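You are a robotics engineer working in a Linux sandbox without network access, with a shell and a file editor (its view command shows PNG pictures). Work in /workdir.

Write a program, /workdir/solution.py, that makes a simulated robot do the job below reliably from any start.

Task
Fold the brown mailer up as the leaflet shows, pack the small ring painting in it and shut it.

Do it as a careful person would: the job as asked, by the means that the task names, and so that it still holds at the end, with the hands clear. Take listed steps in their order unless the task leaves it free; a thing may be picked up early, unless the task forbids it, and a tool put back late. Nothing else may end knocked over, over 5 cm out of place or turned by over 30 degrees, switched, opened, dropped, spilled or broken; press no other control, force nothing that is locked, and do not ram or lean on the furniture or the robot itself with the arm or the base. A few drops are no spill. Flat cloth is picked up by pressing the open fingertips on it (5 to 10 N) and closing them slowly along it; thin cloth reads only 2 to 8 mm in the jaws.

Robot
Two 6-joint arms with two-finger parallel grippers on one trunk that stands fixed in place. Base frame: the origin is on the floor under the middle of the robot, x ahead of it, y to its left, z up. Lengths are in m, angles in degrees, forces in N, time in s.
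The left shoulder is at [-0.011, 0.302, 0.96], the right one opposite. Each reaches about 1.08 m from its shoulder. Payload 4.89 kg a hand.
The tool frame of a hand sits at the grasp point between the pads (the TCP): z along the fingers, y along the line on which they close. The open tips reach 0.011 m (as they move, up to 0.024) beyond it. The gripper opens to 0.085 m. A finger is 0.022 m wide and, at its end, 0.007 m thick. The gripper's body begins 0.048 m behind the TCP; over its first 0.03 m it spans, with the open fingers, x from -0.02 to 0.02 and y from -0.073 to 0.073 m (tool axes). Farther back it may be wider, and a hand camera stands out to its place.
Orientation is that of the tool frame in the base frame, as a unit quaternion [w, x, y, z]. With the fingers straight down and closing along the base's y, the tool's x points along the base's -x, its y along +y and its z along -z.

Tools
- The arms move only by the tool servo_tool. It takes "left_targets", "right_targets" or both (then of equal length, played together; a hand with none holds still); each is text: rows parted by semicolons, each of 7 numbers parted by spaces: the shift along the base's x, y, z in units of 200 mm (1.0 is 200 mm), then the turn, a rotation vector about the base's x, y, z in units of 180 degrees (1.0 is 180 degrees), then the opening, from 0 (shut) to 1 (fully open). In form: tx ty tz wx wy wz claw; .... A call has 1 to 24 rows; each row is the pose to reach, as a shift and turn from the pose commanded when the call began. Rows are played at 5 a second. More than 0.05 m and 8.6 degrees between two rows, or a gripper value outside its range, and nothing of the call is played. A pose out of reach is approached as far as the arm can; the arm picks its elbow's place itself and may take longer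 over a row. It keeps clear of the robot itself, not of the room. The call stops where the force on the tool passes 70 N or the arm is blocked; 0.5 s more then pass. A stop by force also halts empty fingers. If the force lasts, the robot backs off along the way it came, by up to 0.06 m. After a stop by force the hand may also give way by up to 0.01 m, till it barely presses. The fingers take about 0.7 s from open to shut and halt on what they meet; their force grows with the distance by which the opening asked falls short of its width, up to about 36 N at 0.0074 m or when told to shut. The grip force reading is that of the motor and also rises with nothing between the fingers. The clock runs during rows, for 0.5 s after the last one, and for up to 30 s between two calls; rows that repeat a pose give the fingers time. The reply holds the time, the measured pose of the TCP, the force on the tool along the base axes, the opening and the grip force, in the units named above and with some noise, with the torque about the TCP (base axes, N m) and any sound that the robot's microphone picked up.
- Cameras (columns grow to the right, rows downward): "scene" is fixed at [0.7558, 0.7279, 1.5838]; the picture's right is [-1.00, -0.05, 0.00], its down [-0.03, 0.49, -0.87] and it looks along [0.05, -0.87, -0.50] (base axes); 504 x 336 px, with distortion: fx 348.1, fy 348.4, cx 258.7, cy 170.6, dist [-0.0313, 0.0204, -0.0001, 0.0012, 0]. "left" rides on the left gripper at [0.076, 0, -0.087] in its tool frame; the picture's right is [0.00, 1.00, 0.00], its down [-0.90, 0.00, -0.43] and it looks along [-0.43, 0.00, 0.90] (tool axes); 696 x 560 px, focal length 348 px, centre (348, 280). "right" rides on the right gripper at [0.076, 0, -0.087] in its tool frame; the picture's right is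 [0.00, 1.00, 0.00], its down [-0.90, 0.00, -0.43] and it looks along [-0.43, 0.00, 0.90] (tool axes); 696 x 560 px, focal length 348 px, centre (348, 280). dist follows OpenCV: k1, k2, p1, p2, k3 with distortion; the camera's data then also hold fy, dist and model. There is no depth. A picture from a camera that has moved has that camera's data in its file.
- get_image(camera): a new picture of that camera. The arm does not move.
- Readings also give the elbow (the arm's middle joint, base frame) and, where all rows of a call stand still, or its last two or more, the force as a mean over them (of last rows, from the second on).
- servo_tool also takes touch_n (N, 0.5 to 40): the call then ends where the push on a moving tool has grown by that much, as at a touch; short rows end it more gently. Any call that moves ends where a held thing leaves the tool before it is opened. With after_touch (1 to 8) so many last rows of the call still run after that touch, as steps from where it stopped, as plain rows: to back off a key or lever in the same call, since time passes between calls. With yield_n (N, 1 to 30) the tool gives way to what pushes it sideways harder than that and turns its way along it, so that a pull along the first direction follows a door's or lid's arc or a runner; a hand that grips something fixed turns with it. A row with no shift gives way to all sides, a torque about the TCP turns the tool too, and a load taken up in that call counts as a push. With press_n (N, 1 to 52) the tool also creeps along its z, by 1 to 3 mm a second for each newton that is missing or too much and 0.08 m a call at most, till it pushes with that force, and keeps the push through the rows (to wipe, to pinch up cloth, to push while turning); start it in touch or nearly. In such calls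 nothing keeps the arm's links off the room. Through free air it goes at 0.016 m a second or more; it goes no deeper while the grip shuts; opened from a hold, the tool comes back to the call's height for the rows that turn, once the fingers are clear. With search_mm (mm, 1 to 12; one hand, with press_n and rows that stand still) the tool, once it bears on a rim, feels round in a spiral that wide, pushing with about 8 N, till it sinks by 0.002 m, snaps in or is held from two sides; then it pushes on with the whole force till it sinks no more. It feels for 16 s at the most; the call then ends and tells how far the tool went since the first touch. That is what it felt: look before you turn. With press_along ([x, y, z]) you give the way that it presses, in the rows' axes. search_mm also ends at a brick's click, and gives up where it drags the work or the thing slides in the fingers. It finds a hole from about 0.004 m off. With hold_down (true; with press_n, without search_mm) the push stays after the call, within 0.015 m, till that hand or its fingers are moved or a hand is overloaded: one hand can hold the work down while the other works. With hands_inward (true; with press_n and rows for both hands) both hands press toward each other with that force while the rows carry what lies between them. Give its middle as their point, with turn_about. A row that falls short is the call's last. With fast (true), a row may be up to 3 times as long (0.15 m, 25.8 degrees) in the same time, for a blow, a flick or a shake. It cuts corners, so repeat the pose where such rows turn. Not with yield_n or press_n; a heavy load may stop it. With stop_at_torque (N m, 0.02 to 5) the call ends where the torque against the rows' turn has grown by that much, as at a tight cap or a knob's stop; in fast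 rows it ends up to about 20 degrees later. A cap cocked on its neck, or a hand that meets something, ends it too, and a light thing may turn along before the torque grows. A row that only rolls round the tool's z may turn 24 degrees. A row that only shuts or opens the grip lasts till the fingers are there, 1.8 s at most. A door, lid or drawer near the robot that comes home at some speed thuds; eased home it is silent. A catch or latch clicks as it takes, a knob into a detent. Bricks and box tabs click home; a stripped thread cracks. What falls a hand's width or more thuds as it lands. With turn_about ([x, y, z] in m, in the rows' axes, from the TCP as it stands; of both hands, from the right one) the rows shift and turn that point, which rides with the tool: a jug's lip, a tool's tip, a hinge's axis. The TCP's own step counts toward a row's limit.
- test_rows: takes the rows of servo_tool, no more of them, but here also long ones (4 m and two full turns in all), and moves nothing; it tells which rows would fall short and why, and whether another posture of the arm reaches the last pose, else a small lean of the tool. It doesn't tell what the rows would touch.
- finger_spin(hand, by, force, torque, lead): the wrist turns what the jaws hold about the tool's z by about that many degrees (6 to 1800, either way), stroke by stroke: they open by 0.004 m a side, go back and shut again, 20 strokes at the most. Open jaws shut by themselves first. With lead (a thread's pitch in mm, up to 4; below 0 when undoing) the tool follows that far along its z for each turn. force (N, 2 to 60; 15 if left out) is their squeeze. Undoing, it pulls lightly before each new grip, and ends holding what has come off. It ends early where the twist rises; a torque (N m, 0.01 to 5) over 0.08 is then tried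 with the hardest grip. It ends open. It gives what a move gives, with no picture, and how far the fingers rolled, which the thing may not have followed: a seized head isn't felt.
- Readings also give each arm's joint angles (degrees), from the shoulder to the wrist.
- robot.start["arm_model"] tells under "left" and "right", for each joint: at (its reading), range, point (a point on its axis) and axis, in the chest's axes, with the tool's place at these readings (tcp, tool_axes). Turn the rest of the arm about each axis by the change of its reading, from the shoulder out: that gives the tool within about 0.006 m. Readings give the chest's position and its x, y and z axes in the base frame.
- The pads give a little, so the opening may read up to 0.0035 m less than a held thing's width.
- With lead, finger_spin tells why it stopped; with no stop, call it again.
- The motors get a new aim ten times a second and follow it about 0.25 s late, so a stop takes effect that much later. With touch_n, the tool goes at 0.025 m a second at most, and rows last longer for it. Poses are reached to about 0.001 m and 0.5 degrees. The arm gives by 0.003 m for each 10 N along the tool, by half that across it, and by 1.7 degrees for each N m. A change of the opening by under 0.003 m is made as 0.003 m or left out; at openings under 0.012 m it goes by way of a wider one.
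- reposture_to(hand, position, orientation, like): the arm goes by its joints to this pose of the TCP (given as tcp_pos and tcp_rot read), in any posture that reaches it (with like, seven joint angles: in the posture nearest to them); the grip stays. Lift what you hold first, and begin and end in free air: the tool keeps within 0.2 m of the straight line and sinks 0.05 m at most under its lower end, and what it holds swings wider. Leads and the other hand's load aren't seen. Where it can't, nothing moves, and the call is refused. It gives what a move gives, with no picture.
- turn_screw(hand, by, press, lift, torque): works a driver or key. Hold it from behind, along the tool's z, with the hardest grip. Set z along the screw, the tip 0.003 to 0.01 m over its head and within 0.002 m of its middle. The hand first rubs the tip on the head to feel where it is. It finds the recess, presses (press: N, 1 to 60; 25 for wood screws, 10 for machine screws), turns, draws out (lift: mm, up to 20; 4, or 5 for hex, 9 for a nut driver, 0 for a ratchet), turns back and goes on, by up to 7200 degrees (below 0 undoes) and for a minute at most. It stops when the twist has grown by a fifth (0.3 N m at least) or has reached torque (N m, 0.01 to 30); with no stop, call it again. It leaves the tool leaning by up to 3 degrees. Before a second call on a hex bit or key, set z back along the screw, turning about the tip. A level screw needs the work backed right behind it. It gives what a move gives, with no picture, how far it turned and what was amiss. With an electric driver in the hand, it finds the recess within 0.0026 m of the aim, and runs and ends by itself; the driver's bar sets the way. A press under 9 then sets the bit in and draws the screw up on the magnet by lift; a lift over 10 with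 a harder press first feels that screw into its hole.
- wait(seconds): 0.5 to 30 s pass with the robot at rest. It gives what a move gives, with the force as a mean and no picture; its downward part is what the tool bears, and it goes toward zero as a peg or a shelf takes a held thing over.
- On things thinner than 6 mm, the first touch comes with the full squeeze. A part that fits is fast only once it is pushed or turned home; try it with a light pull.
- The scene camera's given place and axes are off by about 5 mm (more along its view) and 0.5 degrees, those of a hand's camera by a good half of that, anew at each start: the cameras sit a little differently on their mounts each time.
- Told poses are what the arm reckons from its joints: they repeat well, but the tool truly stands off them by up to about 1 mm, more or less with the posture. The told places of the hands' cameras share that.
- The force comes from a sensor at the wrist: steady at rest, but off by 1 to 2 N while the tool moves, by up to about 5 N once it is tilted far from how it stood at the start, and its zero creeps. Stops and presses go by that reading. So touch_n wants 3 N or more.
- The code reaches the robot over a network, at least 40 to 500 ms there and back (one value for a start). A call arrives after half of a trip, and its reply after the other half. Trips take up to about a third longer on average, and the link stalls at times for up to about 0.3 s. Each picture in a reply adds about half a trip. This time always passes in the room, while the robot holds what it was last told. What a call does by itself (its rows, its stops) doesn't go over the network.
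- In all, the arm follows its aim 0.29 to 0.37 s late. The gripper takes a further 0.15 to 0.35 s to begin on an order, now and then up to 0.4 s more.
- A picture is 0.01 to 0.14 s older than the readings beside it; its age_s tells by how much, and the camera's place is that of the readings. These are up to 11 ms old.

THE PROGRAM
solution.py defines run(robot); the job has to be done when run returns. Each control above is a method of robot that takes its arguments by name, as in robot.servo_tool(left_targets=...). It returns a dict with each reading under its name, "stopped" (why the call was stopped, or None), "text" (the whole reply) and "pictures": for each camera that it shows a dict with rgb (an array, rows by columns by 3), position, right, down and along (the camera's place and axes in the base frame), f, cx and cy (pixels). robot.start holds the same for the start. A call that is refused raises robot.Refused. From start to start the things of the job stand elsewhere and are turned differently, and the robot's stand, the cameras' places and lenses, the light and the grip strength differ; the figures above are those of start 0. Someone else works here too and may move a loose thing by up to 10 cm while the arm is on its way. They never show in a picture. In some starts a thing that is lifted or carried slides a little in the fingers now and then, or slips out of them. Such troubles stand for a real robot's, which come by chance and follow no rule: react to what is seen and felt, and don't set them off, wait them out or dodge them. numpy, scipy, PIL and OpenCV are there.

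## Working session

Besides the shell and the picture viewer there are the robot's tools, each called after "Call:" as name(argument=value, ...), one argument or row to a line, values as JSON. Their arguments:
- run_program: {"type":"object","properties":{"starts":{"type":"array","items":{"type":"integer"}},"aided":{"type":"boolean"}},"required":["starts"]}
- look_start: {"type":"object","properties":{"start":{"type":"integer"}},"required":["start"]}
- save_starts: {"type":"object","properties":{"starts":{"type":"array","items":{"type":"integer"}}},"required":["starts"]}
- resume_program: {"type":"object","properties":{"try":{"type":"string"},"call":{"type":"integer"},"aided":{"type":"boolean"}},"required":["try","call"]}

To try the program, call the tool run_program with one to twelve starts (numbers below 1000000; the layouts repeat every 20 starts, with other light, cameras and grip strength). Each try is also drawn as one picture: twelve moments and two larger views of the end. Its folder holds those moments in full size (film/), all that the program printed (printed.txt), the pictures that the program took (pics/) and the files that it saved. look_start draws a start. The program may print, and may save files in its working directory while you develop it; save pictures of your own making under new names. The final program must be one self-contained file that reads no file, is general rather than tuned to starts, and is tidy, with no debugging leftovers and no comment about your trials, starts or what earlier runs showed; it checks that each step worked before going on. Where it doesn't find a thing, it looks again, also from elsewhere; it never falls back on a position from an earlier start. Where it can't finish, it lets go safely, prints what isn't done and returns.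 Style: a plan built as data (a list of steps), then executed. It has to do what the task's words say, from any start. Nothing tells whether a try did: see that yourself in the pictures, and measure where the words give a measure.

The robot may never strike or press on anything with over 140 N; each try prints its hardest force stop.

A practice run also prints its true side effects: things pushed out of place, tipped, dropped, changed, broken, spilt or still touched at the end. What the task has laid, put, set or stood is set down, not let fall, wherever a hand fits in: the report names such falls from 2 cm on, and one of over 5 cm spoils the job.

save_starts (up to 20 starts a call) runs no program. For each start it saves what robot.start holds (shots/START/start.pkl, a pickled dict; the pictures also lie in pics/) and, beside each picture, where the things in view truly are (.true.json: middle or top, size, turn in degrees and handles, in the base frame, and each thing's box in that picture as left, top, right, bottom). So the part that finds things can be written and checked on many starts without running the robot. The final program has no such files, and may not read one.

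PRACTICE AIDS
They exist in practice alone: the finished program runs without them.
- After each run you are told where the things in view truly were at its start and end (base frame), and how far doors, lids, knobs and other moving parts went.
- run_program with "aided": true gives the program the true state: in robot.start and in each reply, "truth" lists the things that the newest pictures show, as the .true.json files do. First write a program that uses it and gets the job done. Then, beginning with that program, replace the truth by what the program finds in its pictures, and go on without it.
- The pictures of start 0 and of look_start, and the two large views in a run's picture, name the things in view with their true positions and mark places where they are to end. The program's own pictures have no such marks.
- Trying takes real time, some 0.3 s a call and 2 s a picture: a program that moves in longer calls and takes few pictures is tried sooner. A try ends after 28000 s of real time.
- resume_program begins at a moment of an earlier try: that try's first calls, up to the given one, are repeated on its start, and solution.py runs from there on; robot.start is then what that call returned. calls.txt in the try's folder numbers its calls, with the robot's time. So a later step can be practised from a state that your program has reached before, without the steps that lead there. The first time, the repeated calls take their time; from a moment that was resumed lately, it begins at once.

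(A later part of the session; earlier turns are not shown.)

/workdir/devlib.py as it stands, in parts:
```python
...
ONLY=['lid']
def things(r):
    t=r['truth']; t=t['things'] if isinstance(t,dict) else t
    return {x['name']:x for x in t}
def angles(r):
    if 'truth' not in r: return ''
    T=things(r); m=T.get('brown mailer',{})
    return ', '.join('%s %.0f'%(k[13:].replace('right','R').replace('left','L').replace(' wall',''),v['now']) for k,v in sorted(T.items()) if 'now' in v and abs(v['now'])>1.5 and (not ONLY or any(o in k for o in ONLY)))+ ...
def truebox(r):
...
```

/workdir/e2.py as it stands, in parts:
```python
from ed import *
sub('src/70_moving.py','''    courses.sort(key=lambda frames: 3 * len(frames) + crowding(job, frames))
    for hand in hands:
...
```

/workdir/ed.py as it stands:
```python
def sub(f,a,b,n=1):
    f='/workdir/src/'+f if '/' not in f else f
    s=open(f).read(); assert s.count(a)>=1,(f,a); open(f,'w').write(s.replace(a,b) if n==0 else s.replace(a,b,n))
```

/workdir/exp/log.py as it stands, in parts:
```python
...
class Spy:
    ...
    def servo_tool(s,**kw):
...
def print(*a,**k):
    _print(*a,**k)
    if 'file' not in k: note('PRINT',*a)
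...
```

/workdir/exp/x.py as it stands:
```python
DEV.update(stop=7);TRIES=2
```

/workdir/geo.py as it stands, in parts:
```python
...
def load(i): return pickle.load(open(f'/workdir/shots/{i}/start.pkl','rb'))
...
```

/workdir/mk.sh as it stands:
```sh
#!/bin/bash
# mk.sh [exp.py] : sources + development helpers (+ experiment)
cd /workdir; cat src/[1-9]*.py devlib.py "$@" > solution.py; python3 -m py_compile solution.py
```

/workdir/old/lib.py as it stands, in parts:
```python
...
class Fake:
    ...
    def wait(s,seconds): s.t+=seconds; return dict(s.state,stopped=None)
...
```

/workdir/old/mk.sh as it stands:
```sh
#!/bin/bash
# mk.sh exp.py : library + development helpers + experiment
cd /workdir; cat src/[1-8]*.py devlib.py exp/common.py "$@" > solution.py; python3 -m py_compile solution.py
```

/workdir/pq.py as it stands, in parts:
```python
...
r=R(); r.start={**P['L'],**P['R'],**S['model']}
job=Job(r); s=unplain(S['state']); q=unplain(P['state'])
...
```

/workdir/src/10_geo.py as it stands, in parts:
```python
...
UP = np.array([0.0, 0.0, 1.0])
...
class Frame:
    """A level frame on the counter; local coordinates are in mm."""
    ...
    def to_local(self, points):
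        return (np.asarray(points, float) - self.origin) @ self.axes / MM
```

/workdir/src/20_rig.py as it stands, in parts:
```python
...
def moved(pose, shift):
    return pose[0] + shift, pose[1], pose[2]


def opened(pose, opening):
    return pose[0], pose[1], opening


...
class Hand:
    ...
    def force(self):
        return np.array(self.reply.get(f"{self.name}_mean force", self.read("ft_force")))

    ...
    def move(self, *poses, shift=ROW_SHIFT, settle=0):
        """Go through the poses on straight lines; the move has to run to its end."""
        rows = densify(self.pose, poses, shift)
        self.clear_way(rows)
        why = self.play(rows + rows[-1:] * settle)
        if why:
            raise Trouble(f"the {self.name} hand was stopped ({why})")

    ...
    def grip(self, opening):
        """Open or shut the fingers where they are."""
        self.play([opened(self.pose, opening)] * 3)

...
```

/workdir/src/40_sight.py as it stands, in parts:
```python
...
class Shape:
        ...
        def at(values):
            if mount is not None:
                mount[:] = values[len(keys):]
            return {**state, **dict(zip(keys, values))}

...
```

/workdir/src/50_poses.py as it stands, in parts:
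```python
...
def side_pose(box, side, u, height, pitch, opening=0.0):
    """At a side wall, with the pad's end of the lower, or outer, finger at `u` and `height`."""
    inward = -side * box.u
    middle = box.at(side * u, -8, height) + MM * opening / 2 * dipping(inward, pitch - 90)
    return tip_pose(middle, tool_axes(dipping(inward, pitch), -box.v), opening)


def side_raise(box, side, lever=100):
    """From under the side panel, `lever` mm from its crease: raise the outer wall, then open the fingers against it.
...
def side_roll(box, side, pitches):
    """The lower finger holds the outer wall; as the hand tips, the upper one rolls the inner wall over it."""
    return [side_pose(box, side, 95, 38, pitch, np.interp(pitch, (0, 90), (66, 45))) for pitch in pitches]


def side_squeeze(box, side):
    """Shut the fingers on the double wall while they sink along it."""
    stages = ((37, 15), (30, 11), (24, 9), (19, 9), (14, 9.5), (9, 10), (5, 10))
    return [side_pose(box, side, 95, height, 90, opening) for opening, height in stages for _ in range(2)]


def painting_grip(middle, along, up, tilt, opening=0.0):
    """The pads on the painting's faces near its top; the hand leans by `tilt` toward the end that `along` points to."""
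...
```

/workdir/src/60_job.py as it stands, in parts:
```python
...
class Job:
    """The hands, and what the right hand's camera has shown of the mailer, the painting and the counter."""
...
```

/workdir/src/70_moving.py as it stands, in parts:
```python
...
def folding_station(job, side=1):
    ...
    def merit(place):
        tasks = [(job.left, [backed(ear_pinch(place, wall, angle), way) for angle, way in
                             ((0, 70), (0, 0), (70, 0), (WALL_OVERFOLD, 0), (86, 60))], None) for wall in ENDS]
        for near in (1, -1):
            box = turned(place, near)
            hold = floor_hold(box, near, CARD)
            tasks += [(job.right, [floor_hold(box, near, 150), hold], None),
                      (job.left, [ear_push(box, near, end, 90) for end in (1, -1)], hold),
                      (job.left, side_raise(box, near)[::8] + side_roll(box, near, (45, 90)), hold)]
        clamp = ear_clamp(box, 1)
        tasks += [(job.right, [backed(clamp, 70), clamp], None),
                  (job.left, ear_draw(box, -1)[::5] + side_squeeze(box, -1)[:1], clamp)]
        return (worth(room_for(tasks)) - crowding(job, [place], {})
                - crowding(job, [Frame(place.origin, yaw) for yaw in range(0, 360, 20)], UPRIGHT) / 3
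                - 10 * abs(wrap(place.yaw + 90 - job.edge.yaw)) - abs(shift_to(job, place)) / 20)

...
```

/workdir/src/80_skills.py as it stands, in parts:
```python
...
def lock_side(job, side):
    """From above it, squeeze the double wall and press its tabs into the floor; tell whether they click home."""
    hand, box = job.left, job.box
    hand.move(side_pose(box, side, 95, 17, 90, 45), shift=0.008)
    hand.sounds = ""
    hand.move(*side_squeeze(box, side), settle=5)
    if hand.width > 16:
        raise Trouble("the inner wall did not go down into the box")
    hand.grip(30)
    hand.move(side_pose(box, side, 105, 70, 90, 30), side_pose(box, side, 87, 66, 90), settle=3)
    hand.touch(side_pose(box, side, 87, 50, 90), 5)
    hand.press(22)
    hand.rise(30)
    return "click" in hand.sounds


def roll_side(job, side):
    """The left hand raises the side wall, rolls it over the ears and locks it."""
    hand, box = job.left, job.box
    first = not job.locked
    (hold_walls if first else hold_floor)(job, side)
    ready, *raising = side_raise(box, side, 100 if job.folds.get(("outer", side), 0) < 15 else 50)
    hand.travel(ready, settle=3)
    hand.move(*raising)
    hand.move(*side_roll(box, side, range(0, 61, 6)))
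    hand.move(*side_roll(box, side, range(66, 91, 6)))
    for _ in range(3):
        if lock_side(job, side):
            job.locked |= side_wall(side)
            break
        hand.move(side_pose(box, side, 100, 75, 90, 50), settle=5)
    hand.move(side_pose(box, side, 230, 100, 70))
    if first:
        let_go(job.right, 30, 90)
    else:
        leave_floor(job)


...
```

```bash
cd /workdir && sed -n 1,12p devlib.py; grep -n "def angles" -A6 devlib.py; cat > exp/peekonly.py <<'EOF'
def run(robot):
    T={}
    for c in ('scene','right','left'): r=robot.get_image(camera=c); T.update(things(r))
    q={'truth':list(T.values())}; ONLY[:]=[]; print(angles(q)); r=robot.wait(seconds=0.5); b=truebox(q)
    print('width',r['left_gripper_width'],'tcp',b.to_local(r['left_tcp_pos']).round(1),'F',r['left_ft_force'])
EOF
./mk.sh exp/peekonly.py
```

```text
# ---- development only
import json, pickle, os, time
np.set_printoptions(suppress=True,precision=4,linewidth=200)
ONLY=['lid']
def things(r):
    t=r['truth']; t=t['things'] if isinstance(t,dict) else t
    return {x['name']:x for x in t}
def angles(r):
    if 'truth' not in r: return ''
    T=things(r); m=T.get('brown mailer',{})
    return ', '.join('%s %.0f'%(k[13:].replace('right','R').replace('left','L').replace(' wall',''),v['now']) for k,v in sorted(T.items()) if 'now' in v and abs(v['now'])>1.5 and (not ONLY or any(o in k for o in ONLY)))+' '+str((m.get('centre'),m.get('yaw'),m.get('tilt')))
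9:def angles(r):
10-    if 'truth' not in r: return ''
11-    T=things(r); m=T.get('brown mailer',{})
12-    return ', '.join('%s %.0f'%(k[13:].replace('right','R').replace('left','L').replace(' wall',''),v['now']) for k,v in sorted(T.items()) if 'now' in v and abs(v['now'])>1.5 and (not ONLY or any(o in k for o in ONLY)))+' '+str((m.get('centre'),m.get('yaw'),m.get('tilt')))
13-def truebox(r):
14-    T=things(r); ref={'brown mailer':('centre',0,0),'brown mailer back wall':('pivot',0,61.5),'brown mailer front wall':('pivot',0,-61.5),'brown mailer left outer wall':('pivot',-93.2,0),'brown mailer right outer wall':('pivot',93.2,0)}
15-    A=[];Bq=[]; ys=[np.radians(T['brown mailer']['yaw'])]
```

Call:
resume_program(
  try="126_start520",
  call=141,
  aided=true,
)

```text
start 520: the program ran to its end; ended at 373 s after 4 calls; force stops 0; side effects: art box right front ear is still touched; art box right back ear is still touched; art box left side is still touched; art box left inner is still touched; picture: runs/128_start520/film.png
truly, at the start (base frame, m): brown mailer middle [0.853, -0.271, 0.913], turned 111.0 degrees; small ring painting middle [1.008, -0.073, 0.967], turned 85.0 degrees; brown mailer inside top [0.85, -0.272, 0.914], turned 111.0 degrees; brown mailer tuck flap middle [0.613, -0.363, 0.912], turned to 0.0 degrees (shut 90.0, open 0.0); brown mailer lid middle [0.69, -0.333, 0.913], turned to 0.0 degrees (shut 90.0, open 0.0); brown mailer right lid wing middle [0.652, -0.239, 0.913], turned to 0.0 degrees (shut 90.0, open 0.0); brown mailer left lid wing middle [0.725, -0.428, 0.913], turned to 0.0 degrees (shut 90.0, open 0.0); brown mailer back wall middle [0.771, -0.302, 0.913], turned to -0.1 degrees (shut 90.0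, open 0.0); brown mailer right back ear middle [0.73, -0.193, 0.913], turned to -0.0 degrees (shut 90.0, open 0.0); brown mailer left back ear middle [0.814, -0.411, 0.913], turned to -0.0 degrees (shut 90.0, open 0.0)
truly, at the end (base frame, m): brown mailer middle [0.735, -0.182, 0.913], turned -45.0 degrees; small ring painting middle [1.008, -0.073, 0.967], turned 85.0 degrees; brown mailer inside top [0.738, -0.179, 0.915], turned -45.0 degrees; brown mailer left inner wall middle [0.684, -0.132, 0.958], turned to 85.0 degrees (shut 90.0, open 0.0); brown mailer left outer wall middle [0.667, -0.115, 0.939], turned to 85.3 degrees (shut 90.0, open 0.0); brown mailer left wall top middle [0.667, -0.114, 0.968], turned to 39.7 degrees (shut 90.0, open 0.0); brown mailer right front ear middle [0.774, -0.269, 0.94], turned to 91.3 degrees (shut 90.0, open 0.0); brown mailer left front ear middle [0.646, -0.143, 0.938], turned to 89.2 degrees (shut 90.0, open 0.0); brown mailer right back ear middle [0.823, -0.219, 0.94], turned to 91.3 degrees (shut 90.0, open 0.0); brown mailer right outer wall middle [0.821, -0.266, 0.915], turned to 0.3 degrees (shut 90.0, open 0.0); brown mailer right wall top middle [0.842, -0.287, 0.915], turned to -0.3 degrees (shut 90.0, open 0.0); brown mailer front wall middle [0.692, -0.226, 0.939], turned to 88.7 degrees (shut 90.0, open 0.0); brown mailer right inner wall middle [0.863, -0.308, 0.915], turned to -0.4 degrees (shut 90.0, open 0.0); brown mailer back wall middle [0.779, -0.137, 0.94], turned to 88.4 degrees (shut 90.0, open 0.0); brown mailer left lid wing middle [0.709, -0.063, 1.027], turned to 0.3 degrees (shut 90.0, open 0.0); brown mailer right lid wing middle [0.853, -0.205, 1.029], turned to 0.0 degrees (shut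 90.0, open 0.0)
truly, parts that move: brown mailer tuck flap turns from 90 (shut) to 0 (open) degrees: 0 at the start, 0 to 0 on the way, 0 at the end; brown mailer lid turns from 90 (shut) to 0 (open) degrees: 0 at the start, -1.5 to 0.2 on the way, -1.4 at the end; brown mailer right lid wing turns from 90 (shut) to 0 (open) degrees: 0 at the start, 0 to 0 on the way, 0 at the end; brown mailer left lid wing turns from 90 (shut) to 0 (open) degrees: 0 at the start, 0 to 0.6 on the way, 0.3 at the end; brown mailer back wall turns from 90 (shut) to 0 (open) degrees: -0.1 at the start, -0.1 to 141.2 on the way, 88.4 at the end; brown mailer right back ear turns from 90 (shut) to 0 (open) degrees: -0 at the start, -7.6 to 139.8 on the way, 91.3 at the end; brown mailer left back ear turns from 90 (shut) to 0 (open) degrees: -0 at the start, -11 to 140.7 on the way, 89.1 at the end; brown mailer left outer wall turns from 90 (shut) to 0 (open) degrees: -0 at the start, -2 to 90.5 on the way, 85.3 at the end
back 88, front 89, L back ear 89, L front ear 89, L inner 84, L outer 85, L top 41, R back ear 91, R front ear 91 ([0.735, -0.182, 0.913], -45.0, 1)
width 0.0504 tcp [-74.4  -5.3  38.7] F [-3.2, 1.7, 1.0]
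```

```bash
cd /workdir && cat > exp/roll.py <<'EOF'
# from the moment at which the left hand is under the side panel; X: du (box seems farther out), dz
def run(robot):
    S=pickle.load(open('/workdir/runs/127_start520/step06.pkl','rb'))
    class R_: pass
    T={}
    for c in ('scene','left'): T.update(things(robot.get_image(camera=c)))
    q={'truth':list(T.values())}; tb=truebox(q); side=X.get('side',-1); n='left' if side<0 else 'right'
    w=R_(); w.start={**robot.wait(seconds=0.5),**pickle.load(open('/workdir/runs/%s/step00.pkl'%X.get('model','127_start520'),'rb'))['model']}; w.Refused=robot.Refused
    out=[]
    def servo(**kw):
        r=robot.servo_tool(**kw); h=job.left; h.reply=r; T=things(robot.get_image(camera='left'))
        out.append('%s w%.0f F%s %s%s%s'%(tb.to_local(h.tip)[::2].round(0),h.width,(h.force@tb.axes)[::2].round(0),'/'.join('%.0f'%T.get('brown mailer %s %s'%(n,k),{'now':-1})['now'] for k in('outer wall','wall top','inner wall')),' CLICK'*r.get('heard','').count('click'),' stop'*bool(r['stopped'])))
        return r
    w.servo_tool=servo; job=Job(w); job.left.busy=job.right.busy=True; job.left.pose=opened(job.left.pose,0.0)
    box=job.box=Frame(tb.at(side*X['du'],0,X['dz']),tb.yaw); hand=job.left
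    try:
        ready,*raising=side_raise(box,side,X.get('lever',100)); hand.move(ready,*raising)
        hand.move(*side_roll(box, side, range(0, 61, 6))); hand.move(*side_roll(box, side, range(66, 91, 6)))
        print('locked',lock_side(job,side))
    except Trouble as e: print(e)
    print('\n'.join(out[2:]))
    hand.grip(60); hand.move(moved(hand.pose,0.06*UP)); job.right.grip(30)
EOF
cat > e.py <<'EOF'
from ed import sub
sub('src/50_poses.py','np.interp(pitch, (0, 90), (66, 45))','np.interp(pitch, (0, 90), (66, 38))')
sub('src/50_poses.py','''    """Shut the fingers on the double wall while they sink along it."""
    stages = ((37, 15), (30, 11), (24, 9), (19, 9), (14, 9.5), (9, 10), (5, 10))
''','''    """Shut the fingers on the double wall while they sink along it.

    The inner tip keeps to the inner wall's face till that hangs steeply, or its edge would wedge on the pad.
    """
    stages = ((38, 38), (33, 30), (28, 23), (24, 16), (19, 10), (14, 9.5), (9, 10), (5, 10))
''')
sub('src/80_skills.py','''    hand.move(side_pose(box, side, 95, 17, 90, 45), shift=0.008)
''','')
sub('src/80_skills.py','side_pose(box, side, 100, 75, 90, 50), settle=5','side_pose(box, side, 100, 75, 90, 43), settle=5')
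sub('src/70_moving.py','side_squeeze(box, -1)[:1]','side_squeeze(box, -1)[::8]')
EOF
python3 e.py; echo "X=dict(du=-3,dz=0)" > exp/x.py; ./mk.sh exp/roll.py exp/x.py
```

```text
(no output)
```

Call:
resume_program(
  try="126_start520",
  call=136,
  aided=true,
)

```text
start 520: the program ran to its end; ended at 388 s after 21 calls; force stops 0; side effects: none; picture: runs/129_start520/film.png
truly, at the start (base frame, m): brown mailer middle [0.853, -0.271, 0.913], turned 111.0 degrees; small ring painting middle [1.008, -0.073, 0.967], turned 85.0 degrees; brown mailer inside top [0.85, -0.272, 0.914], turned 111.0 degrees; brown mailer tuck flap middle [0.613, -0.363, 0.912], turned to 0.0 degrees (shut 90.0, open 0.0); brown mailer lid middle [0.69, -0.333, 0.913], turned to 0.0 degrees (shut 90.0, open 0.0); brown mailer right lid wing middle [0.652, -0.239, 0.913], turned to 0.0 degrees (shut 90.0, open 0.0); brown mailer left lid wing middle [0.725, -0.428, 0.913], turned to 0.0 degrees (shut 90.0, open 0.0); brown mailer back wall middle [0.771, -0.302, 0.913], turned to -0.1 degrees (shut 90.0, open 0.0); brown mailer right back ear middle [0.73, -0.193, 0.913], turned to -0.0 degrees (shut 90.0, open 0.0); brown mailer left back ear middle [0.814, -0.411, 0.913], turned to -0.0 degrees (shut 90.0, open 0.0)
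truly, at the end (base frame, m): brown mailer middle [0.734, -0.181, 0.912], turned -45.0 degrees; small ring painting middle [1.008, -0.073, 0.967], turned 85.0 degrees; brown mailer inside top [0.737, -0.178, 0.914], turned -45.0 degrees; brown mailer left inner wall middle [0.662, -0.109, 0.975], turned to 37.6 degrees (shut 90.0, open 0.0); brown mailer right front ear middle [0.774, -0.274, 0.941], turned to 81.9 degrees (shut 90.0, open 0.0); brown mailer right outer wall middle [0.819, -0.265, 0.913], turned to 0.3 degrees (shut 90.0, open 0.0); brown mailer right back ear middle [0.829, -0.219, 0.942], turned to 81.5 degrees (shut 90.0, open 0.0); brown mailer left wall top middle [0.646, -0.093, 0.958], turned to 57.2 degrees (shut 90.0, open 0.0); brown mailer right wall top middle [0.841, -0.286, 0.913], turned to -0.3 degrees (shut 90.0, open 0.0); brown mailer left front ear middle [0.641, -0.142, 0.941], turned to 81.5 degrees (shut 90.0, open 0.0); brown mailer left outer wall middle [0.656, -0.103, 0.933], turned to 51.8 degrees (shut 90.0, open 0.0); brown mailer left back ear middle [0.696, -0.086, 0.942], turned to 81.5 degrees (shut 90.0, open 0.0); brown mailer left lid wing middle [0.721, -0.05, 1.025], turned to 0.3 degrees (shut 90.0, open 0.0); brown mailer right inner wall middle [0.861, -0.307, 0.913], turned to -0.4 degrees (shut 90.0, open 0.0); brown mailer front wall middle [0.688, -0.227, 0.938], turned to 82.1 degrees (shut 90.0, open 0.0); brown mailer back wall middle [0.781, -0.134, 0.939], turned to 79.8 degrees (shut 90.0, open 0.0)
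truly, parts that move: brown mailer tuck flap turns from 90 (shut) to 0 (open) degrees: 0 at the start, 0 to 0 on the way, 0 at the end; brown mailer lid turns from 90 (shut) to 0 (open) degrees: 0 at the start, -1.5 to 0.2 on the way, -1.5 at the end; brown mailer right lid wing turns from 90 (shut) to 0 (open) degrees: 0 at the start, 0 to 0 on the way, 0 at the end; brown mailer left lid wing turns from 90 (shut) to 0 (open) degrees: 0 at the start, 0 to 0.6 on the way, 0.3 at the end; brown mailer back wall turns from 90 (shut) to 0 (open) degrees: -0.1 at the start, -0.1 to 141.2 on the way, 79.8 at the end; brown mailer right back ear turns from 90 (shut) to 0 (open) degrees: -0 at the start, -7.6 to 139.8 on the way, 81.5 at the end; brown mailer left back ear turns from 90 (shut) to 0 (open) degrees: -0 at the start, -11 to 140.7 on the way, 81.5 at the end; brown mailer left outer wall turns from 90 (shut) to 0 (open) degrees: -0 at the start, -2 to 90.5 on the way, 51.8 at the end
the inner wall did not go down into the box
[-72.  51.] w46 F[-3.  1.] 90/68/12
[-74.  40.] w39 F[-1.  1.] 90/99/14 stop
[-73.  40.] w39 F[-3.  3.] 90/100/14
[-85.  20.] w21 F[ 9. 17.] 89/95/66
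```

```bash
cd /workdir && diff -r bak/src_125 src; cat exp/roll.py; cat mk.sh; wc -l src/*
```

```text
diff -r bak/src_125/50_poses.py src/50_poses.py
91c91
<     return [side_pose(box, side, 95, 38, pitch, np.interp(pitch, (0, 90), (66, 45))) for pitch in pitches]
---
>     return [side_pose(box, side, 95, 38, pitch, np.interp(pitch, (0, 90), (66, 38))) for pitch in pitches]
95,96c95,99
<     """Shut the fingers on the double wall while they sink along it."""
<     stages = ((37, 15), (30, 11), (24, 9), (19, 9), (14, 9.5), (9, 10), (5, 10))
---
>     """Shut the fingers on the double wall while they sink along it.
> 
>     The inner tip keeps to the inner wall's face till that hangs steeply, or its edge would wedge on the pad.
>     """
>     stages = ((38, 38), (33, 30), (28, 23), (24, 16), (19, 10), (14, 9.5), (9, 10), (5, 10))
diff -r bak/src_125/70_moving.py src/70_moving.py
6c6
< PRESSED_TIP = 2.2   # mm above the counter that a fingertip reads when it presses on the flat card
---
> PRESSED_TIP = 2.2   # mm above the counter that a fingertip's lowest edge reads when it presses on the flat card
116c116
<     height = min(height, hand.tip[2]) - MM * PRESSED_TIP
---
>     height = min(height, hand.tip[2]) - MM * (PRESSED_TIP + np.abs(axes[2, :2]) @ (PAD_HALF_WIDTH, TIP_THICKNESS))
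120c120
<         job.height_felt = True
---
>         job.height_felt, job.stations = True, {}
267c267
<                   (job.left, ear_draw(box, -1)[::5] + side_squeeze(box, -1)[:1], clamp)]
---
>                   (job.left, ear_draw(box, -1)[::5] + side_squeeze(box, -1)[::8], clamp)]
diff -r bak/src_125/80_skills.py src/80_skills.py
80d79
<     hand.move(side_pose(box, side, 95, 17, 90, 45), shift=0.008)
107c106
<         hand.move(side_pose(box, side, 100, 75, 90, 50), settle=5)
---
>         hand.move(side_pose(box, side, 100, 75, 90, 43), settle=5)
# from the moment at which the left hand is under the side panel; X: du (box seems farther out), dz
def run(robot):
    S=pickle.load(open('/workdir/runs/127_start520/step06.pkl','rb'))
    class R_: pass
    T={}
    for c in ('scene','left'): T.update(things(robot.get_image(camera=c)))
    q={'truth':list(T.values())}; tb=truebox(q); side=X.get('side',-1); n='left' if side<0 else 'right'
    w=R_(); w.start={**robot.wait(seconds=0.5),**pickle.load(open('/workdir/runs/%s/step00.pkl'%X.get('model','127_start520'),'rb'))['model']}; w.Refused=robot.Refused
    out=[]
    def servo(**kw):
        r=robot.servo_tool(**kw); h=job.left; h.reply=r; T=things(robot.get_image(camera='left'))
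        out.append('%s w%.0f F%s %s%s%s'%(tb.to_local(h.tip)[::2].round(0),h.width,(h.force@tb.axes)[::2].round(0),'/'.join('%.0f'%T.get('brown mailer %s %s'%(n,k),{'now':-1})['now'] for k in('outer wall','wall top','inner wall')),' CLICK'*r.get('heard','').count('click'),' stop'*bool(r['stopped'])))
        return r
    w.servo_tool=servo; job=Job(w); job.left.busy=job.right.busy=True; job.left.pose=opened(job.left.pose,0.0)
    box=job.box=Frame(tb.at(side*X['du'],0,X['dz']),tb.yaw); hand=job.left
    try:
        ready,*raising=side_raise(box,side,X.get('lever',100)); hand.move(ready,*raising)
        hand.move(*side_roll(box, side, range(0, 61, 6))); hand.move(*side_roll(box, side, range(66, 91, 6)))
        print('locked',lock_side(job,side))
    except Trouble as e: print(e)
    print('\n'.join(out[2:]))
    hand.grip(60); hand.move(moved(hand.pose,0.06*UP)); job.right.grip(30)
#!/bin/bash
# mk.sh [exp.py] : sources + development helpers (+ experiment)
cd /workdir; cat src/[1-9]*.py devlib.py "$@" > solution.py; python3 -m py_compile solution.py
  104 src/10_geo.py
  380 src/20_rig.py
   96 src/30_model.py
  437 src/40_sight.py
  197 src/50_poses.py
  104 src/60_job.py
  311 src/70_moving.py
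  287 src/80_skills.py
  112 src/90_plan.py
 2028 total
```

```bash
cd /workdir && grep -n "def " src/50_poses.py src/80_skills.py | head -100
```

```text
src/50_poses.py:9:def dipping(way, pitch):
src/50_poses.py:14:def vantage(target, azimuth, slant, span):
src/50_poses.py:21:def pinch(box, panel, folds, spot, way, camera, lift=0.0):
src/50_poses.py:28:def dip(angle):
src/50_poses.py:33:def ear_pinch(box, wall, angle):
src/50_poses.py:39:def floor_hold(box, side, height):
src/50_poses.py:44:def sweep(hinge, radius, angle, pitch, gap):
src/50_poses.py:51:def ear_push(box, side, end, angle, gap=0.0):
src/50_poses.py:56:def ear_draw(box, side):
src/50_poses.py:62:def ear_clamp(box, side):
src/50_poses.py:67:def side_pose(box, side, u, height, pitch, opening=0.0):
src/50_poses.py:74:def side_raise(box, side, lever=100):
src/50_poses.py:89:def side_roll(box, side, pitches):
src/50_poses.py:94:def side_squeeze(box, side):
src/50_poses.py:103:def painting_grip(middle, along, up, tilt, opening=0.0):
src/50_poses.py:109:def leaning_grip(box, side, v, angle, lift, tilt, opening=0.0):
src/50_poses.py:116:def standing_poses(box, side, tilt):
src/50_poses.py:122:def laying_poses(box, side):
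src/50_poses.py:128:def painting_descent(box, side):
src/50_poses.py:144:def lid_hold(box, side):
src/50_poses.py:149:def wing_push(box, side, angle, gap=0.0):
src/50_poses.py:155:def tray_hold(box):
src/50_poses.py:159:def flap_pinch(box, lid, flap):
src/50_poses.py:163:def roof_points(box, lid, flap):
src/50_poses.py:170:def roof_pose(box, lid, flap):
src/50_poses.py:177:def one_finger(box, point, finger, pitch, opening):
src/50_poses.py:183:def lid_tuck(box, start=0.0):
src/50_poses.py:185:    def since(lid):
src/50_poses.py:196:def lid_press(box, lid, pitch=90, opening=70):
src/80_skills.py:12:    def merit(self):
src/80_skills.py:19:    def room_beside(self, card):
src/80_skills.py:23:def fold_wall(job, wall):
src/80_skills.py:34:def hold_floor(job, side):
src/80_skills.py:39:def leave_floor(job):
src/80_skills.py:44:def fold_ears(job, side):
src/80_skills.py:60:def hold_walls(job, side):
src/80_skills.py:77:def lock_side(job, side):
src/80_skills.py:92:def roll_side(job, side):
src/80_skills.py:114:def painting_picks(job):
src/80_skills.py:131:def best_pick(job, picks, box):
src/80_skills.py:146:def painting_pushes(job):
src/80_skills.py:166:def needed_pushes(job):
src/80_skills.py:174:def push_painting(job, push):
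src/80_skills.py:185:def laying_side(job, box):
src/80_skills.py:191:def stand_painting(job):
src/80_skills.py:226:def lay_painting(job):
src/80_skills.py:245:def fold_wing(job, side):
src/80_skills.py:261:def fold_flap(job):
src/80_skills.py:275:def shut_lid(job):
```

```bash
cd /workdir && sed -n 1,102p src/50_poses.py; sed -n 55,113p src/80_skills.py
```

```text
# ---------------------------------------------------------------- poses of the hands

ENDS = {"front": -1, "back": 1}
WALL_OVERFOLD, EAR_OVERFOLD, WING_OVERFOLD = 147.0, 145.0, 148.0    # card springs back by about 60 degrees


def dipping(way, pitch):
    """The unit vector that points `pitch` degrees below the level direction `way`."""
    return way * cosd(pitch) - UP * sind(pitch)


def vantage(target, azimuth, slant, span):
    """The camera `span` mm from the target, which it sees above the open fingers."""
    inward = -heading(azimuth)
    axes = tool_axes(dipping(inward, 108 - slant), -inward)
    return target - MM * span * dipping(inward, 90 - slant) - axes @ CAMERA_PLACE, axes, FULL_OPEN


def pinch(box, panel, folds, spot, way, camera, lift=0.0):
    """The pads on both faces of a panel. The tips' `spot` and the fingers' `way` are given on the flat blank."""
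    turn, shift = fold(folds)[panel]
    axes = box.axes @ turn @ tool_axes(heading(way), camera * heading(way + 90))
    return tip_pose(box.to_base(turn @ [*spot, CARD / 2] + shift + lift * UP), axes)


def dip(angle):
    """While the card that they raise is still low, the fingers point down a little: the wrist then clears the stand."""
    return max(0.0, 14 - angle / 4)


def ear_pinch(box, wall, angle):
    """The ear on side +1 is the handle by which a wall is folded."""
    end, ear = ENDS[wall], (f"{wall} ear", 1)
    return pinch(box, ear, {wall: angle, ear: dip(angle)}, (116, 85 * end), 180 + 30 * end, end, lift=1.0)


def floor_hold(box, side, height):
    """The shut fingers over the box's floor, leaning away from `side`, where the other hand works."""
    return tip_pose(box.at(-38 * side, -10, height), tool_axes(dipping(side * box.u, 70), -side * box.u))


def sweep(hinge, radius, angle, pitch, gap):
    """Where the shut fingertips, dipping by `pitch`, push an upright tab that has turned in by `angle`."""
    along, normal = np.array([cosd(angle), -sind(angle)]), np.array([sind(angle), cosd(angle)])
    stand_off = CARD / 2 + gap + PAD_HALF_WIDTH * abs(normal[1]) + TIP_THICKNESS * sind(pitch) * normal[0]
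    return hinge + radius * along + stand_off * normal


def ear_push(box, side, end, angle, gap=0.0):
    u, v = sweep((90, BASE_V + 1), 42, angle, 42, gap)
    return tip_pose(box.at(side * u, end * v, 13), tool_axes(dipping(-side * box.u, 42), -box.v))


def ear_draw(box, side):
    """Each finger comes down on one ear of this side; as the fingers close, they pull both walls upright."""
    return [tip_pose(box.at(side * u, 0, height), tool_axes(-UP, side * box.u), opening) for u, height, opening in
            ((98, 100, 85), (98, 66, 85), (97, 55, 85), (96, 51, 76), (95, 49, 66), (94, 47, 58))]


def ear_clamp(box, side):
    """The tips of both ears of this side between the pads; held so, the ears keep both walls as they stand."""
    return tip_pose(box.at(side * 90, 8, 12), tool_axes(dipping(box.v, 58), box.v))


def side_pose(box, side, u, height, pitch, opening=0.0):
    """At a side wall, with the pad's end of the lower, or outer, finger at `u` and `height`."""
    inward = -side * box.u
    middle = box.at(side * u, -8, height) + MM * opening / 2 * dipping(inward, pitch - 90)
    return tip_pose(middle, tool_axes(dipping(inward, pitch), -box.v), opening)


def side_raise(box, side, lever=100):
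    """From under the side panel, `lever` mm from its crease: raise the outer wall, then open the fingers against it.

    The fingers slide toward the crease all the while, so that they do not lift the box. They open
    slowly, or the lower one would ride over the wall's upper edge.
    """
    poses = [side_pose(box, side, u, -20, dip(-16)) for u in (230, BASE_U + lever)]
    for angle in range(0, 91, 9):
        radius, under = np.interp(angle, (0, 90), (lever, 45)), CARD / 2 + TIP_THICKNESS * cosd(angle)
        poses.append(side_pose(box, side, BASE_U + radius * cosd(angle) + under * sind(angle),
                               CARD / 2 + radius * sind(angle) - under * cosd(angle), dip(angle)))
    return poses + [side_pose(box, side, 95, 45 - opening / 10, -6, opening)
                    for opening in range(12, 67, 9) for _ in range(2)]


def side_roll(box, side, pitches):
    """The lower finger holds the outer wall; as the hand tips, the upper one rolls the inner wall over it."""
    return [side_pose(box, side, 95, 38, pitch, np.interp(pitch, (0, 90), (66, 38))) for pitch in pitches]


def side_squeeze(box, side):
    """Shut the fingers on the double wall while they sink along it.

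    The inner tip keeps to the inner wall's face till that hangs steeply, or its edge would wedge on the pad.
    """
    stages = ((38, 38), (33, 30), (28, 23), (24, 16), (19, 10), (14, 9.5), (9, 10), (5, 10))
    return [side_pose(box, side, 95, height, 90, opening) for opening, height in stages for _ in range(2)]


        hand.move(moved(arc[-1], 125 * outward))
    hand.move(moved(hand.pose, 50 * outward))
    leave_floor(job)


def hold_walls(job, side):
    """Walls that lean outward would lift their ears into the side wall's way.

    So the left hand draws the walls upright by the near ears, and the right hand clamps the far ones.
    """
    hand, clamp = job.left, opened(ear_clamp(job.box, -side), 46)
    above, ready, *draw = ear_draw(job.box, side)
    job.right.travel(backed(clamp, 75))
    hand.travel(above)
    close_in(job, job.right, clamp, 75)
    hand.approach(ready)
    for pose in draw:
        hand.move(pose, shift=0.006, settle=1)
    shut_on(job.right, CARD)
    hand.move(moved(hand.pose, 0.06 * UP))


def lock_side(job, side):
    """From above it, squeeze the double wall and press its tabs into the floor; tell whether they click home."""
    hand, box = job.left, job.box
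    hand.sounds = ""
    hand.move(*side_squeeze(box, side), settle=5)
    if hand.width > 16:
        raise Trouble("the inner wall did not go down into the box")
    hand.grip(30)
    hand.move(side_pose(box, side, 105, 70, 90, 30), side_pose(box, side, 87, 66, 90), settle=3)
    hand.touch(side_pose(box, side, 87, 50, 90), 5)
    hand.press(22)
    hand.rise(30)
    return "click" in hand.sounds


def roll_side(job, side):
    """The left hand raises the side wall, rolls it over the ears and locks it."""
    hand, box = job.left, job.box
    first = not job.locked
    (hold_walls if first else hold_floor)(job, side)
    ready, *raising = side_raise(box, side, 100 if job.folds.get(("outer", side), 0) < 15 else 50)
    hand.travel(ready, settle=3)
    hand.move(*raising)
    hand.move(*side_roll(box, side, range(0, 61, 6)))
    hand.move(*side_roll(box, side, range(66, 91, 6)))
    for _ in range(3):
        if lock_side(job, side):
            job.locked |= side_wall(side)
            break
        hand.move(side_pose(box, side, 100, 75, 90, 43), settle=5)
    hand.move(side_pose(box, side, 230, 100, 70))
    if first:
        let_go(job.right, 30, 90)
    else:
        leave_floor(job)
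```

```bash
cd /workdir && cat src/90_plan.py; sed -n 1,30p src/30_model.py
```

```text
# ---------------------------------------------------------------- checks

def surveyed(job, _):
    return "painting" in job.room.things


def overhanging(job, _):
    job.look()
    return job.height_felt and job.edge.to_local(job.box.to_base(BLANK_MIDDLE))[1] < WORK_DEPTH + 30


def creased(job, folds):
    """The picture shows these panels at about these angles."""
    job.look(folds)
    return all(abs(job.folds.get(name, 0) - angle) < 20 for name, angle in folds.items())


def locked(job, folds):
    """The wall's tabs have clicked into the floor, and the picture shows the box so."""
    job.look(folds)
    return folds.keys() <= job.locked.keys()


def painting_inside(job, _):
    state = find_packed(job.look(), job.box)
    if state:
        job.note_painting(state)
    return state is not None


def painting_flat(job, _):
    return painting_inside(job, _) and job.painting["lean"] < 45


def lid_down(job, folds):
    """From above a lid that stands ajar looks shut, so the camera also looks across it from behind."""
    if not creased(job, folds):
        return False
    view = job.view_of(job.box.at(0, 0, WALL), job.box.yaw - job.edge.yaw + 135, 380, (42, 54))
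    shut, ajar = (MAILER.mask(view, state_of(job.box, {**job.folds, "lid": lid})) for lid in (88, 80))
    strip = ajar > cv2.dilate(shut, np.ones((3, 3), np.uint8))
    return card_evidence(view, job.edge)[strip].sum() <= 0.4 * strip.sum()


# ---------------------------------------------------------------- the plan

# The mailer is brought to the step's `station`; `folds` are the angles that its panels have once the step is done.
Step = namedtuple("Step", "name station action arguments check folds", defaults=({},))

PLAN = [
    Step("find the mailer and the painting", None, survey, (), surveyed),
    Step("draw the blank to the counter's edge", None, drag_blank, (), overhanging),
    Step("fold the front wall up", folding_station, fold_wall, ("front",), creased, {"front": 82.0}),
    Step("fold the back wall up", folding_station, fold_wall, ("back",), creased, {"back": 80.0}),
    Step("fold the first two ears in", folding_station, fold_ears, (1,), creased, ears(1)),
    Step("fold the other two ears in", turned_station, fold_ears, (-1,), creased, ears(-1)),
    Step("roll the first side wall over and lock it", turned_station, roll_side, (-1,), locked, side_wall(-1)),
    Step("roll the other side wall over and lock it", folding_station, roll_side, (1,), locked, side_wall(1)),
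    Step("stand the painting in the box", packing_station, stand_painting, (), painting_inside),
    Step("lay the painting flat", None, lay_painting, (), painting_flat),
    Step("fold one wing of the lid in", closing_station, fold_wing, (1,), creased, {("wing", 1): 84.0}),
    Step("fold the other wing in", closing_station, fold_wing, (-1,), creased, {("wing", -1): 84.0}),
    Step("fold the flap", closing_station, fold_flap, (), creased, {"flap": 55.0}),
    Step("shut the lid", closing_station, shut_lid, (), lid_down, {"lid": 90.0, "flap": 90.0}),
]
TRIES = 5


def withdraw(job):
    """The hands that are at work set down what they carry, let go and draw back; the left one clears the view."""
    for hand in (job.left, job.right):
        if hand.busy:
            hand.pose = hand.measured(hand.pose[2])
            if len(hand.load):
                hand.touch(moved(hand.pose, -0.25 * UP), 5)
                hand.load = hand.load[:0]
            hand.grip(min(FULL_OPEN, hand.width + 20))
            hand.play(densify(hand.pose, [backed(hand.pose, 80)]))
            hand.busy = False
    if job.edge and job.edge.to_local(job.left.pose[0])[1] > 0:
        job.left.go_home()


def carry_out(job, step):
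    """Do the step and see that it worked, trying again if it did not; tell whether it is done."""
    for attempt in range(TRIES):
        job.wary = attempt == 0
        try:
            withdraw(job)
            if attempt and step.check(job, step.folds):
                return True
            if step.station:
                bring(job, step.station(job))
            step.action(job, *step.arguments)
            if step.check(job, step.folds):
                return True
            print(f"{step.name}: it has not worked")
        except (Trouble, ValueError, job.robot.Refused) as trouble:
            print(f"{step.name}: {trouble}")
    return False


def run(robot):
    job = Job(robot)
    for number, step in enumerate(PLAN):
        if not carry_out(job, step):
            withdraw(job)
            print("Not done: " + "; ".join(left.name for left in PLAN[number:]))
            return
    print("The mailer is folded, packed and shut.")


# ---------------------------------------------------------------- the mailer

# The flat blank in mm: u runs along the base, v toward the lid. Side +1 lies at +u, side -1 at -u.
CARD = 3.0
BASE_U, BASE_V, WALL = 93.2, 61.5, 53.0
LID_U, LID_HINGE_V, FLAP_HINGE_V = 82.0, 114.5, 234.0
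BLANK_MIDDLE = np.array([0.0, 58.0, 0.0])


def mirrored(half):
    return half + [(-u, v) for u, v in reversed(half)]


def make_panels():
    """name -> (parent, point on the hinge, hinge axis, outline); a positive angle folds inward."""
    notch = [(10.5 * cosd(a), -114.5 + 10.5 * sind(a)) for a in (0, 30, 60, 85)]
    flap_corner = [(56 + 22 * cosd(a), 259.3 + 22 * sind(a)) for a in (0, 22, 45, 68, 90)]
    panels = {
        "base": (None, None, None, mirrored([(BASE_U, -BASE_V), (BASE_U, BASE_V)])),
        "front": ("base", (0, -BASE_V), (-1, 0), mirrored(notch[::-1] + [(90, -114.5), (90, -BASE_V)])),
        "back": ("base", (0, BASE_V), (1, 0), mirrored([(90, BASE_V), (90, LID_HINGE_V)])),
        "lid": ("back", (0, LID_HINGE_V), (1, 0), mirrored([(LID_U, LID_HINGE_V), (LID_U, FLAP_HINGE_V)])),
        "flap": ("lid", (0, FLAP_HINGE_V), (1, 0), mirrored([(78, FLAP_HINGE_V)] + flap_corner)),
    }
    ear = [(90, 64.3), (144, 64.3), (147.8, 68.5), (147.8, 96.8), (123.5, 110.3), (90, 112.4)]
    sides = {
        "front ear": ("front", 90, [(u, -v) for u, v in reversed(ear)]),
        "back ear": ("back", 90, ear),
```

```bash
cd /workdir && cp bak/src_125/50_poses.py src/50_poses.py && cp bak/src_125/80_skills.py src/80_skills.py && cat > /tmp/e.py <<'E'
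from ed import sub
sub('src/50_poses.py','''    """Shut the fingers on the double wall while they sink along it."""
    stages = ((37, 15), (30, 11), (24, 9), (19, 9), (14, 9.5), (9, 10), (5, 10))
''','''    """Shut the fingers on the double wall while they sink along it.

    The inner tip stays short of the inner wall's edge and slides toward its crease, which keeps the tabs off the floor.
    """
    stages = ((43, 23), (36, 18), (30, 15), (24, 13), (19, 13), (14, 13.5), (9, 14), (5, 14))
''')
sub('src/80_skills.py','''    hand.move(side_pose(box, side, 95, 17, 90, 45), shift=0.008)
    hand.move(*side_squeeze(box, side), settle=5)
''','''    sunk, *squeezing = side_squeeze(box, side)
    hand.move(sunk, shift=0.008)
    hand.move(*squeezing, settle=5)
''')
sub('src/70_moving.py','side_squeeze(box, -1)[::8]','side_squeeze(box, -1)[2:3]')
E
PYTHONPATH=. python3 /tmp/e.py; echo "X=dict(du=-3,dz=0)" > exp/x.py; ./mk.sh exp/roll.py exp/x.py
```

```text
Traceback (most recent call last):
  File "/tmp/e.py", line 10, in <module>
    sub('src/80_skills.py','''    hand.move(side_pose(box, side, 95, 17, 90, 45), shift=0.008)
    ~~~^^^^^^^^^^^^^^^^^^^^^^^^^^^^^^^^^^^^^^^^^^^^^^^^^^^^^^^^^^^^^^^^^^^^^^^^^^^^^^^^^^^^^^^
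  File "/workdir/ed.py", line 3, in sub
    s=open(f).read(); assert s.count(a)>=1,(f,a); open(f,'w').write(s.replace(a,b) if n==0 else s.replace(a,b,n))
                             ^^^^^^^^^^^^^
AssertionError: ('src/80_skills.py', '    hand.move(side_pose(box, side, 95, 17, 90, 45), shift=0.008)\n    hand.move(*side_squeeze(box, side), settle=5)\n')
```

Call:
resume_program(
  try="126_start520",
  call=136,
  aided=true,
)

```text
start 520: the program ran to its end; ended at 406 s after 33 calls; force stops 0; side effects: none; picture: runs/130_start520/film.png
truly, at the start (base frame, m): brown mailer middle [0.853, -0.271, 0.913], turned 111.0 degrees; small ring painting middle [1.008, -0.073, 0.967], turned 85.0 degrees; brown mailer inside top [0.85, -0.272, 0.914], turned 111.0 degrees; brown mailer tuck flap middle [0.613, -0.363, 0.912], turned to 0.0 degrees (shut 90.0, open 0.0); brown mailer lid middle [0.69, -0.333, 0.913], turned to 0.0 degrees (shut 90.0, open 0.0); brown mailer right lid wing middle [0.652, -0.239, 0.913], turned to 0.0 degrees (shut 90.0, open 0.0); brown mailer left lid wing middle [0.725, -0.428, 0.913], turned to 0.0 degrees (shut 90.0, open 0.0); brown mailer back wall middle [0.771, -0.302, 0.913], turned to -0.1 degrees (shut 90.0, open 0.0); brown mailer right back ear middle [0.73, -0.193, 0.913], turned to -0.0 degrees (shut 90.0, open 0.0); brown mailer left back ear middle [0.814, -0.411, 0.913], turned to -0.0 degrees (shut 90.0, open 0.0)
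truly, at the end (base frame, m): brown mailer middle [0.734, -0.181, 0.912], turned -45.0 degrees; small ring painting middle [1.008, -0.073, 0.967], turned 85.0 degrees; brown mailer inside top [0.737, -0.178, 0.914], turned -45.0 degrees; brown mailer right front ear middle [0.776, -0.272, 0.938], turned to 82.0 degrees (shut 90.0, open 0.0); brown mailer right back ear middle [0.826, -0.222, 0.939], turned to 81.6 degrees (shut 90.0, open 0.0); brown mailer right outer wall middle [0.819, -0.265, 0.913], turned to 0.4 degrees (shut 90.0, open 0.0); brown mailer right wall top middle [0.84, -0.286, 0.913], turned to -0.3 degrees (shut 90.0, open 0.0); brown mailer left lid wing middle [0.709, -0.062, 1.027], turned to 0.3 degrees (shut 90.0, open 0.0); brown mailer right inner wall middle [0.861, -0.307, 0.913], turned to -0.4 degrees (shut 90.0, open 0.0); brown mailer left wall top middle [0.67, -0.117, 0.965], turned to 94.1 degrees (shut 90.0, open 0.0); brown mailer front wall middle [0.69, -0.225, 0.939], turned to 88.6 degrees (shut 90.0, open 0.0); brown mailer right lid wing middle [0.853, -0.205, 1.027], turned to 0.0 degrees (shut 90.0, open 0.0); brown mailer back wall middle [0.778, -0.137, 0.939], turned to 88.3 degrees (shut 90.0, open 0.0); brown mailer lid middle [0.781, -0.134, 1.025], turned to -1.2 degrees (shut 90.0, open 0.0); brown mailer tuck flap middle [0.784, -0.131, 1.108], turned to 0.0 degrees (shut 90.0, open 0.0); brown mailer left inner wall middle [0.673, -0.12, 0.939], turned to 85.1 degrees (shut 90.0, open 0.0)
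truly, parts that move: brown mailer tuck flap turns from 90 (shut) to 0 (open) degrees: 0 at the start, 0 to 0 on the way, 0 at the end; brown mailer lid turns from 90 (shut) to 0 (open) degrees: 0 at the start, -1.5 to 0 on the way, -1.2 at the end; brown mailer right lid wing turns from 90 (shut) to 0 (open) degrees: 0 at the start, 0 to 0 on the way, 0 at the end; brown mailer left lid wing turns from 90 (shut) to 0 (open) degrees: 0 at the start, 0 to 0.3 on the way, 0.3 at the end; brown mailer back wall turns from 90 (shut) to 0 (open) degrees: -0.1 at the start, -0.1 to 89 on the way, 88.3 at the end; brown mailer right back ear turns from 90 (shut) to 0 (open) degrees: -0 at the start, -0 to 91.6 on the way, 81.6 at the end; brown mailer left back ear turns from 90 (shut) to 0 (open) degrees: -0 at the start, -0 to 90 on the way, 89.5 at the end; brown mailer right front ear turns from 90 (shut) to 0 (open) degrees: 90 at the start, 82 to 91.7 on the way, 82 at the end
locked False
[-70.  51.] w50 F[-4. -0.] 90/67/12
[-70.  39.] w46 F[-1.  1.] 90/99/11 stop
[-70.  39.] w46 F[-2.  2.] 90/99/11
[-69.  19.] w46 F[-3.  2.] 90/99/33
[-89.  17.] w10 F[2. 5.] 90/74/106
[-90.  18.] w30 F[ 0. -0.] 90/80/99
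[-85.  66.] w0 F[-0. -0.] 90/80/99
[-84.  56.] w0 F[0. 2.] 90/80/99 stop
[-84.  53.] w0 F[ 0. 16.] 90/95/86
[-84.  71.] w0 F[ 0. -1.] 90/94/85
```

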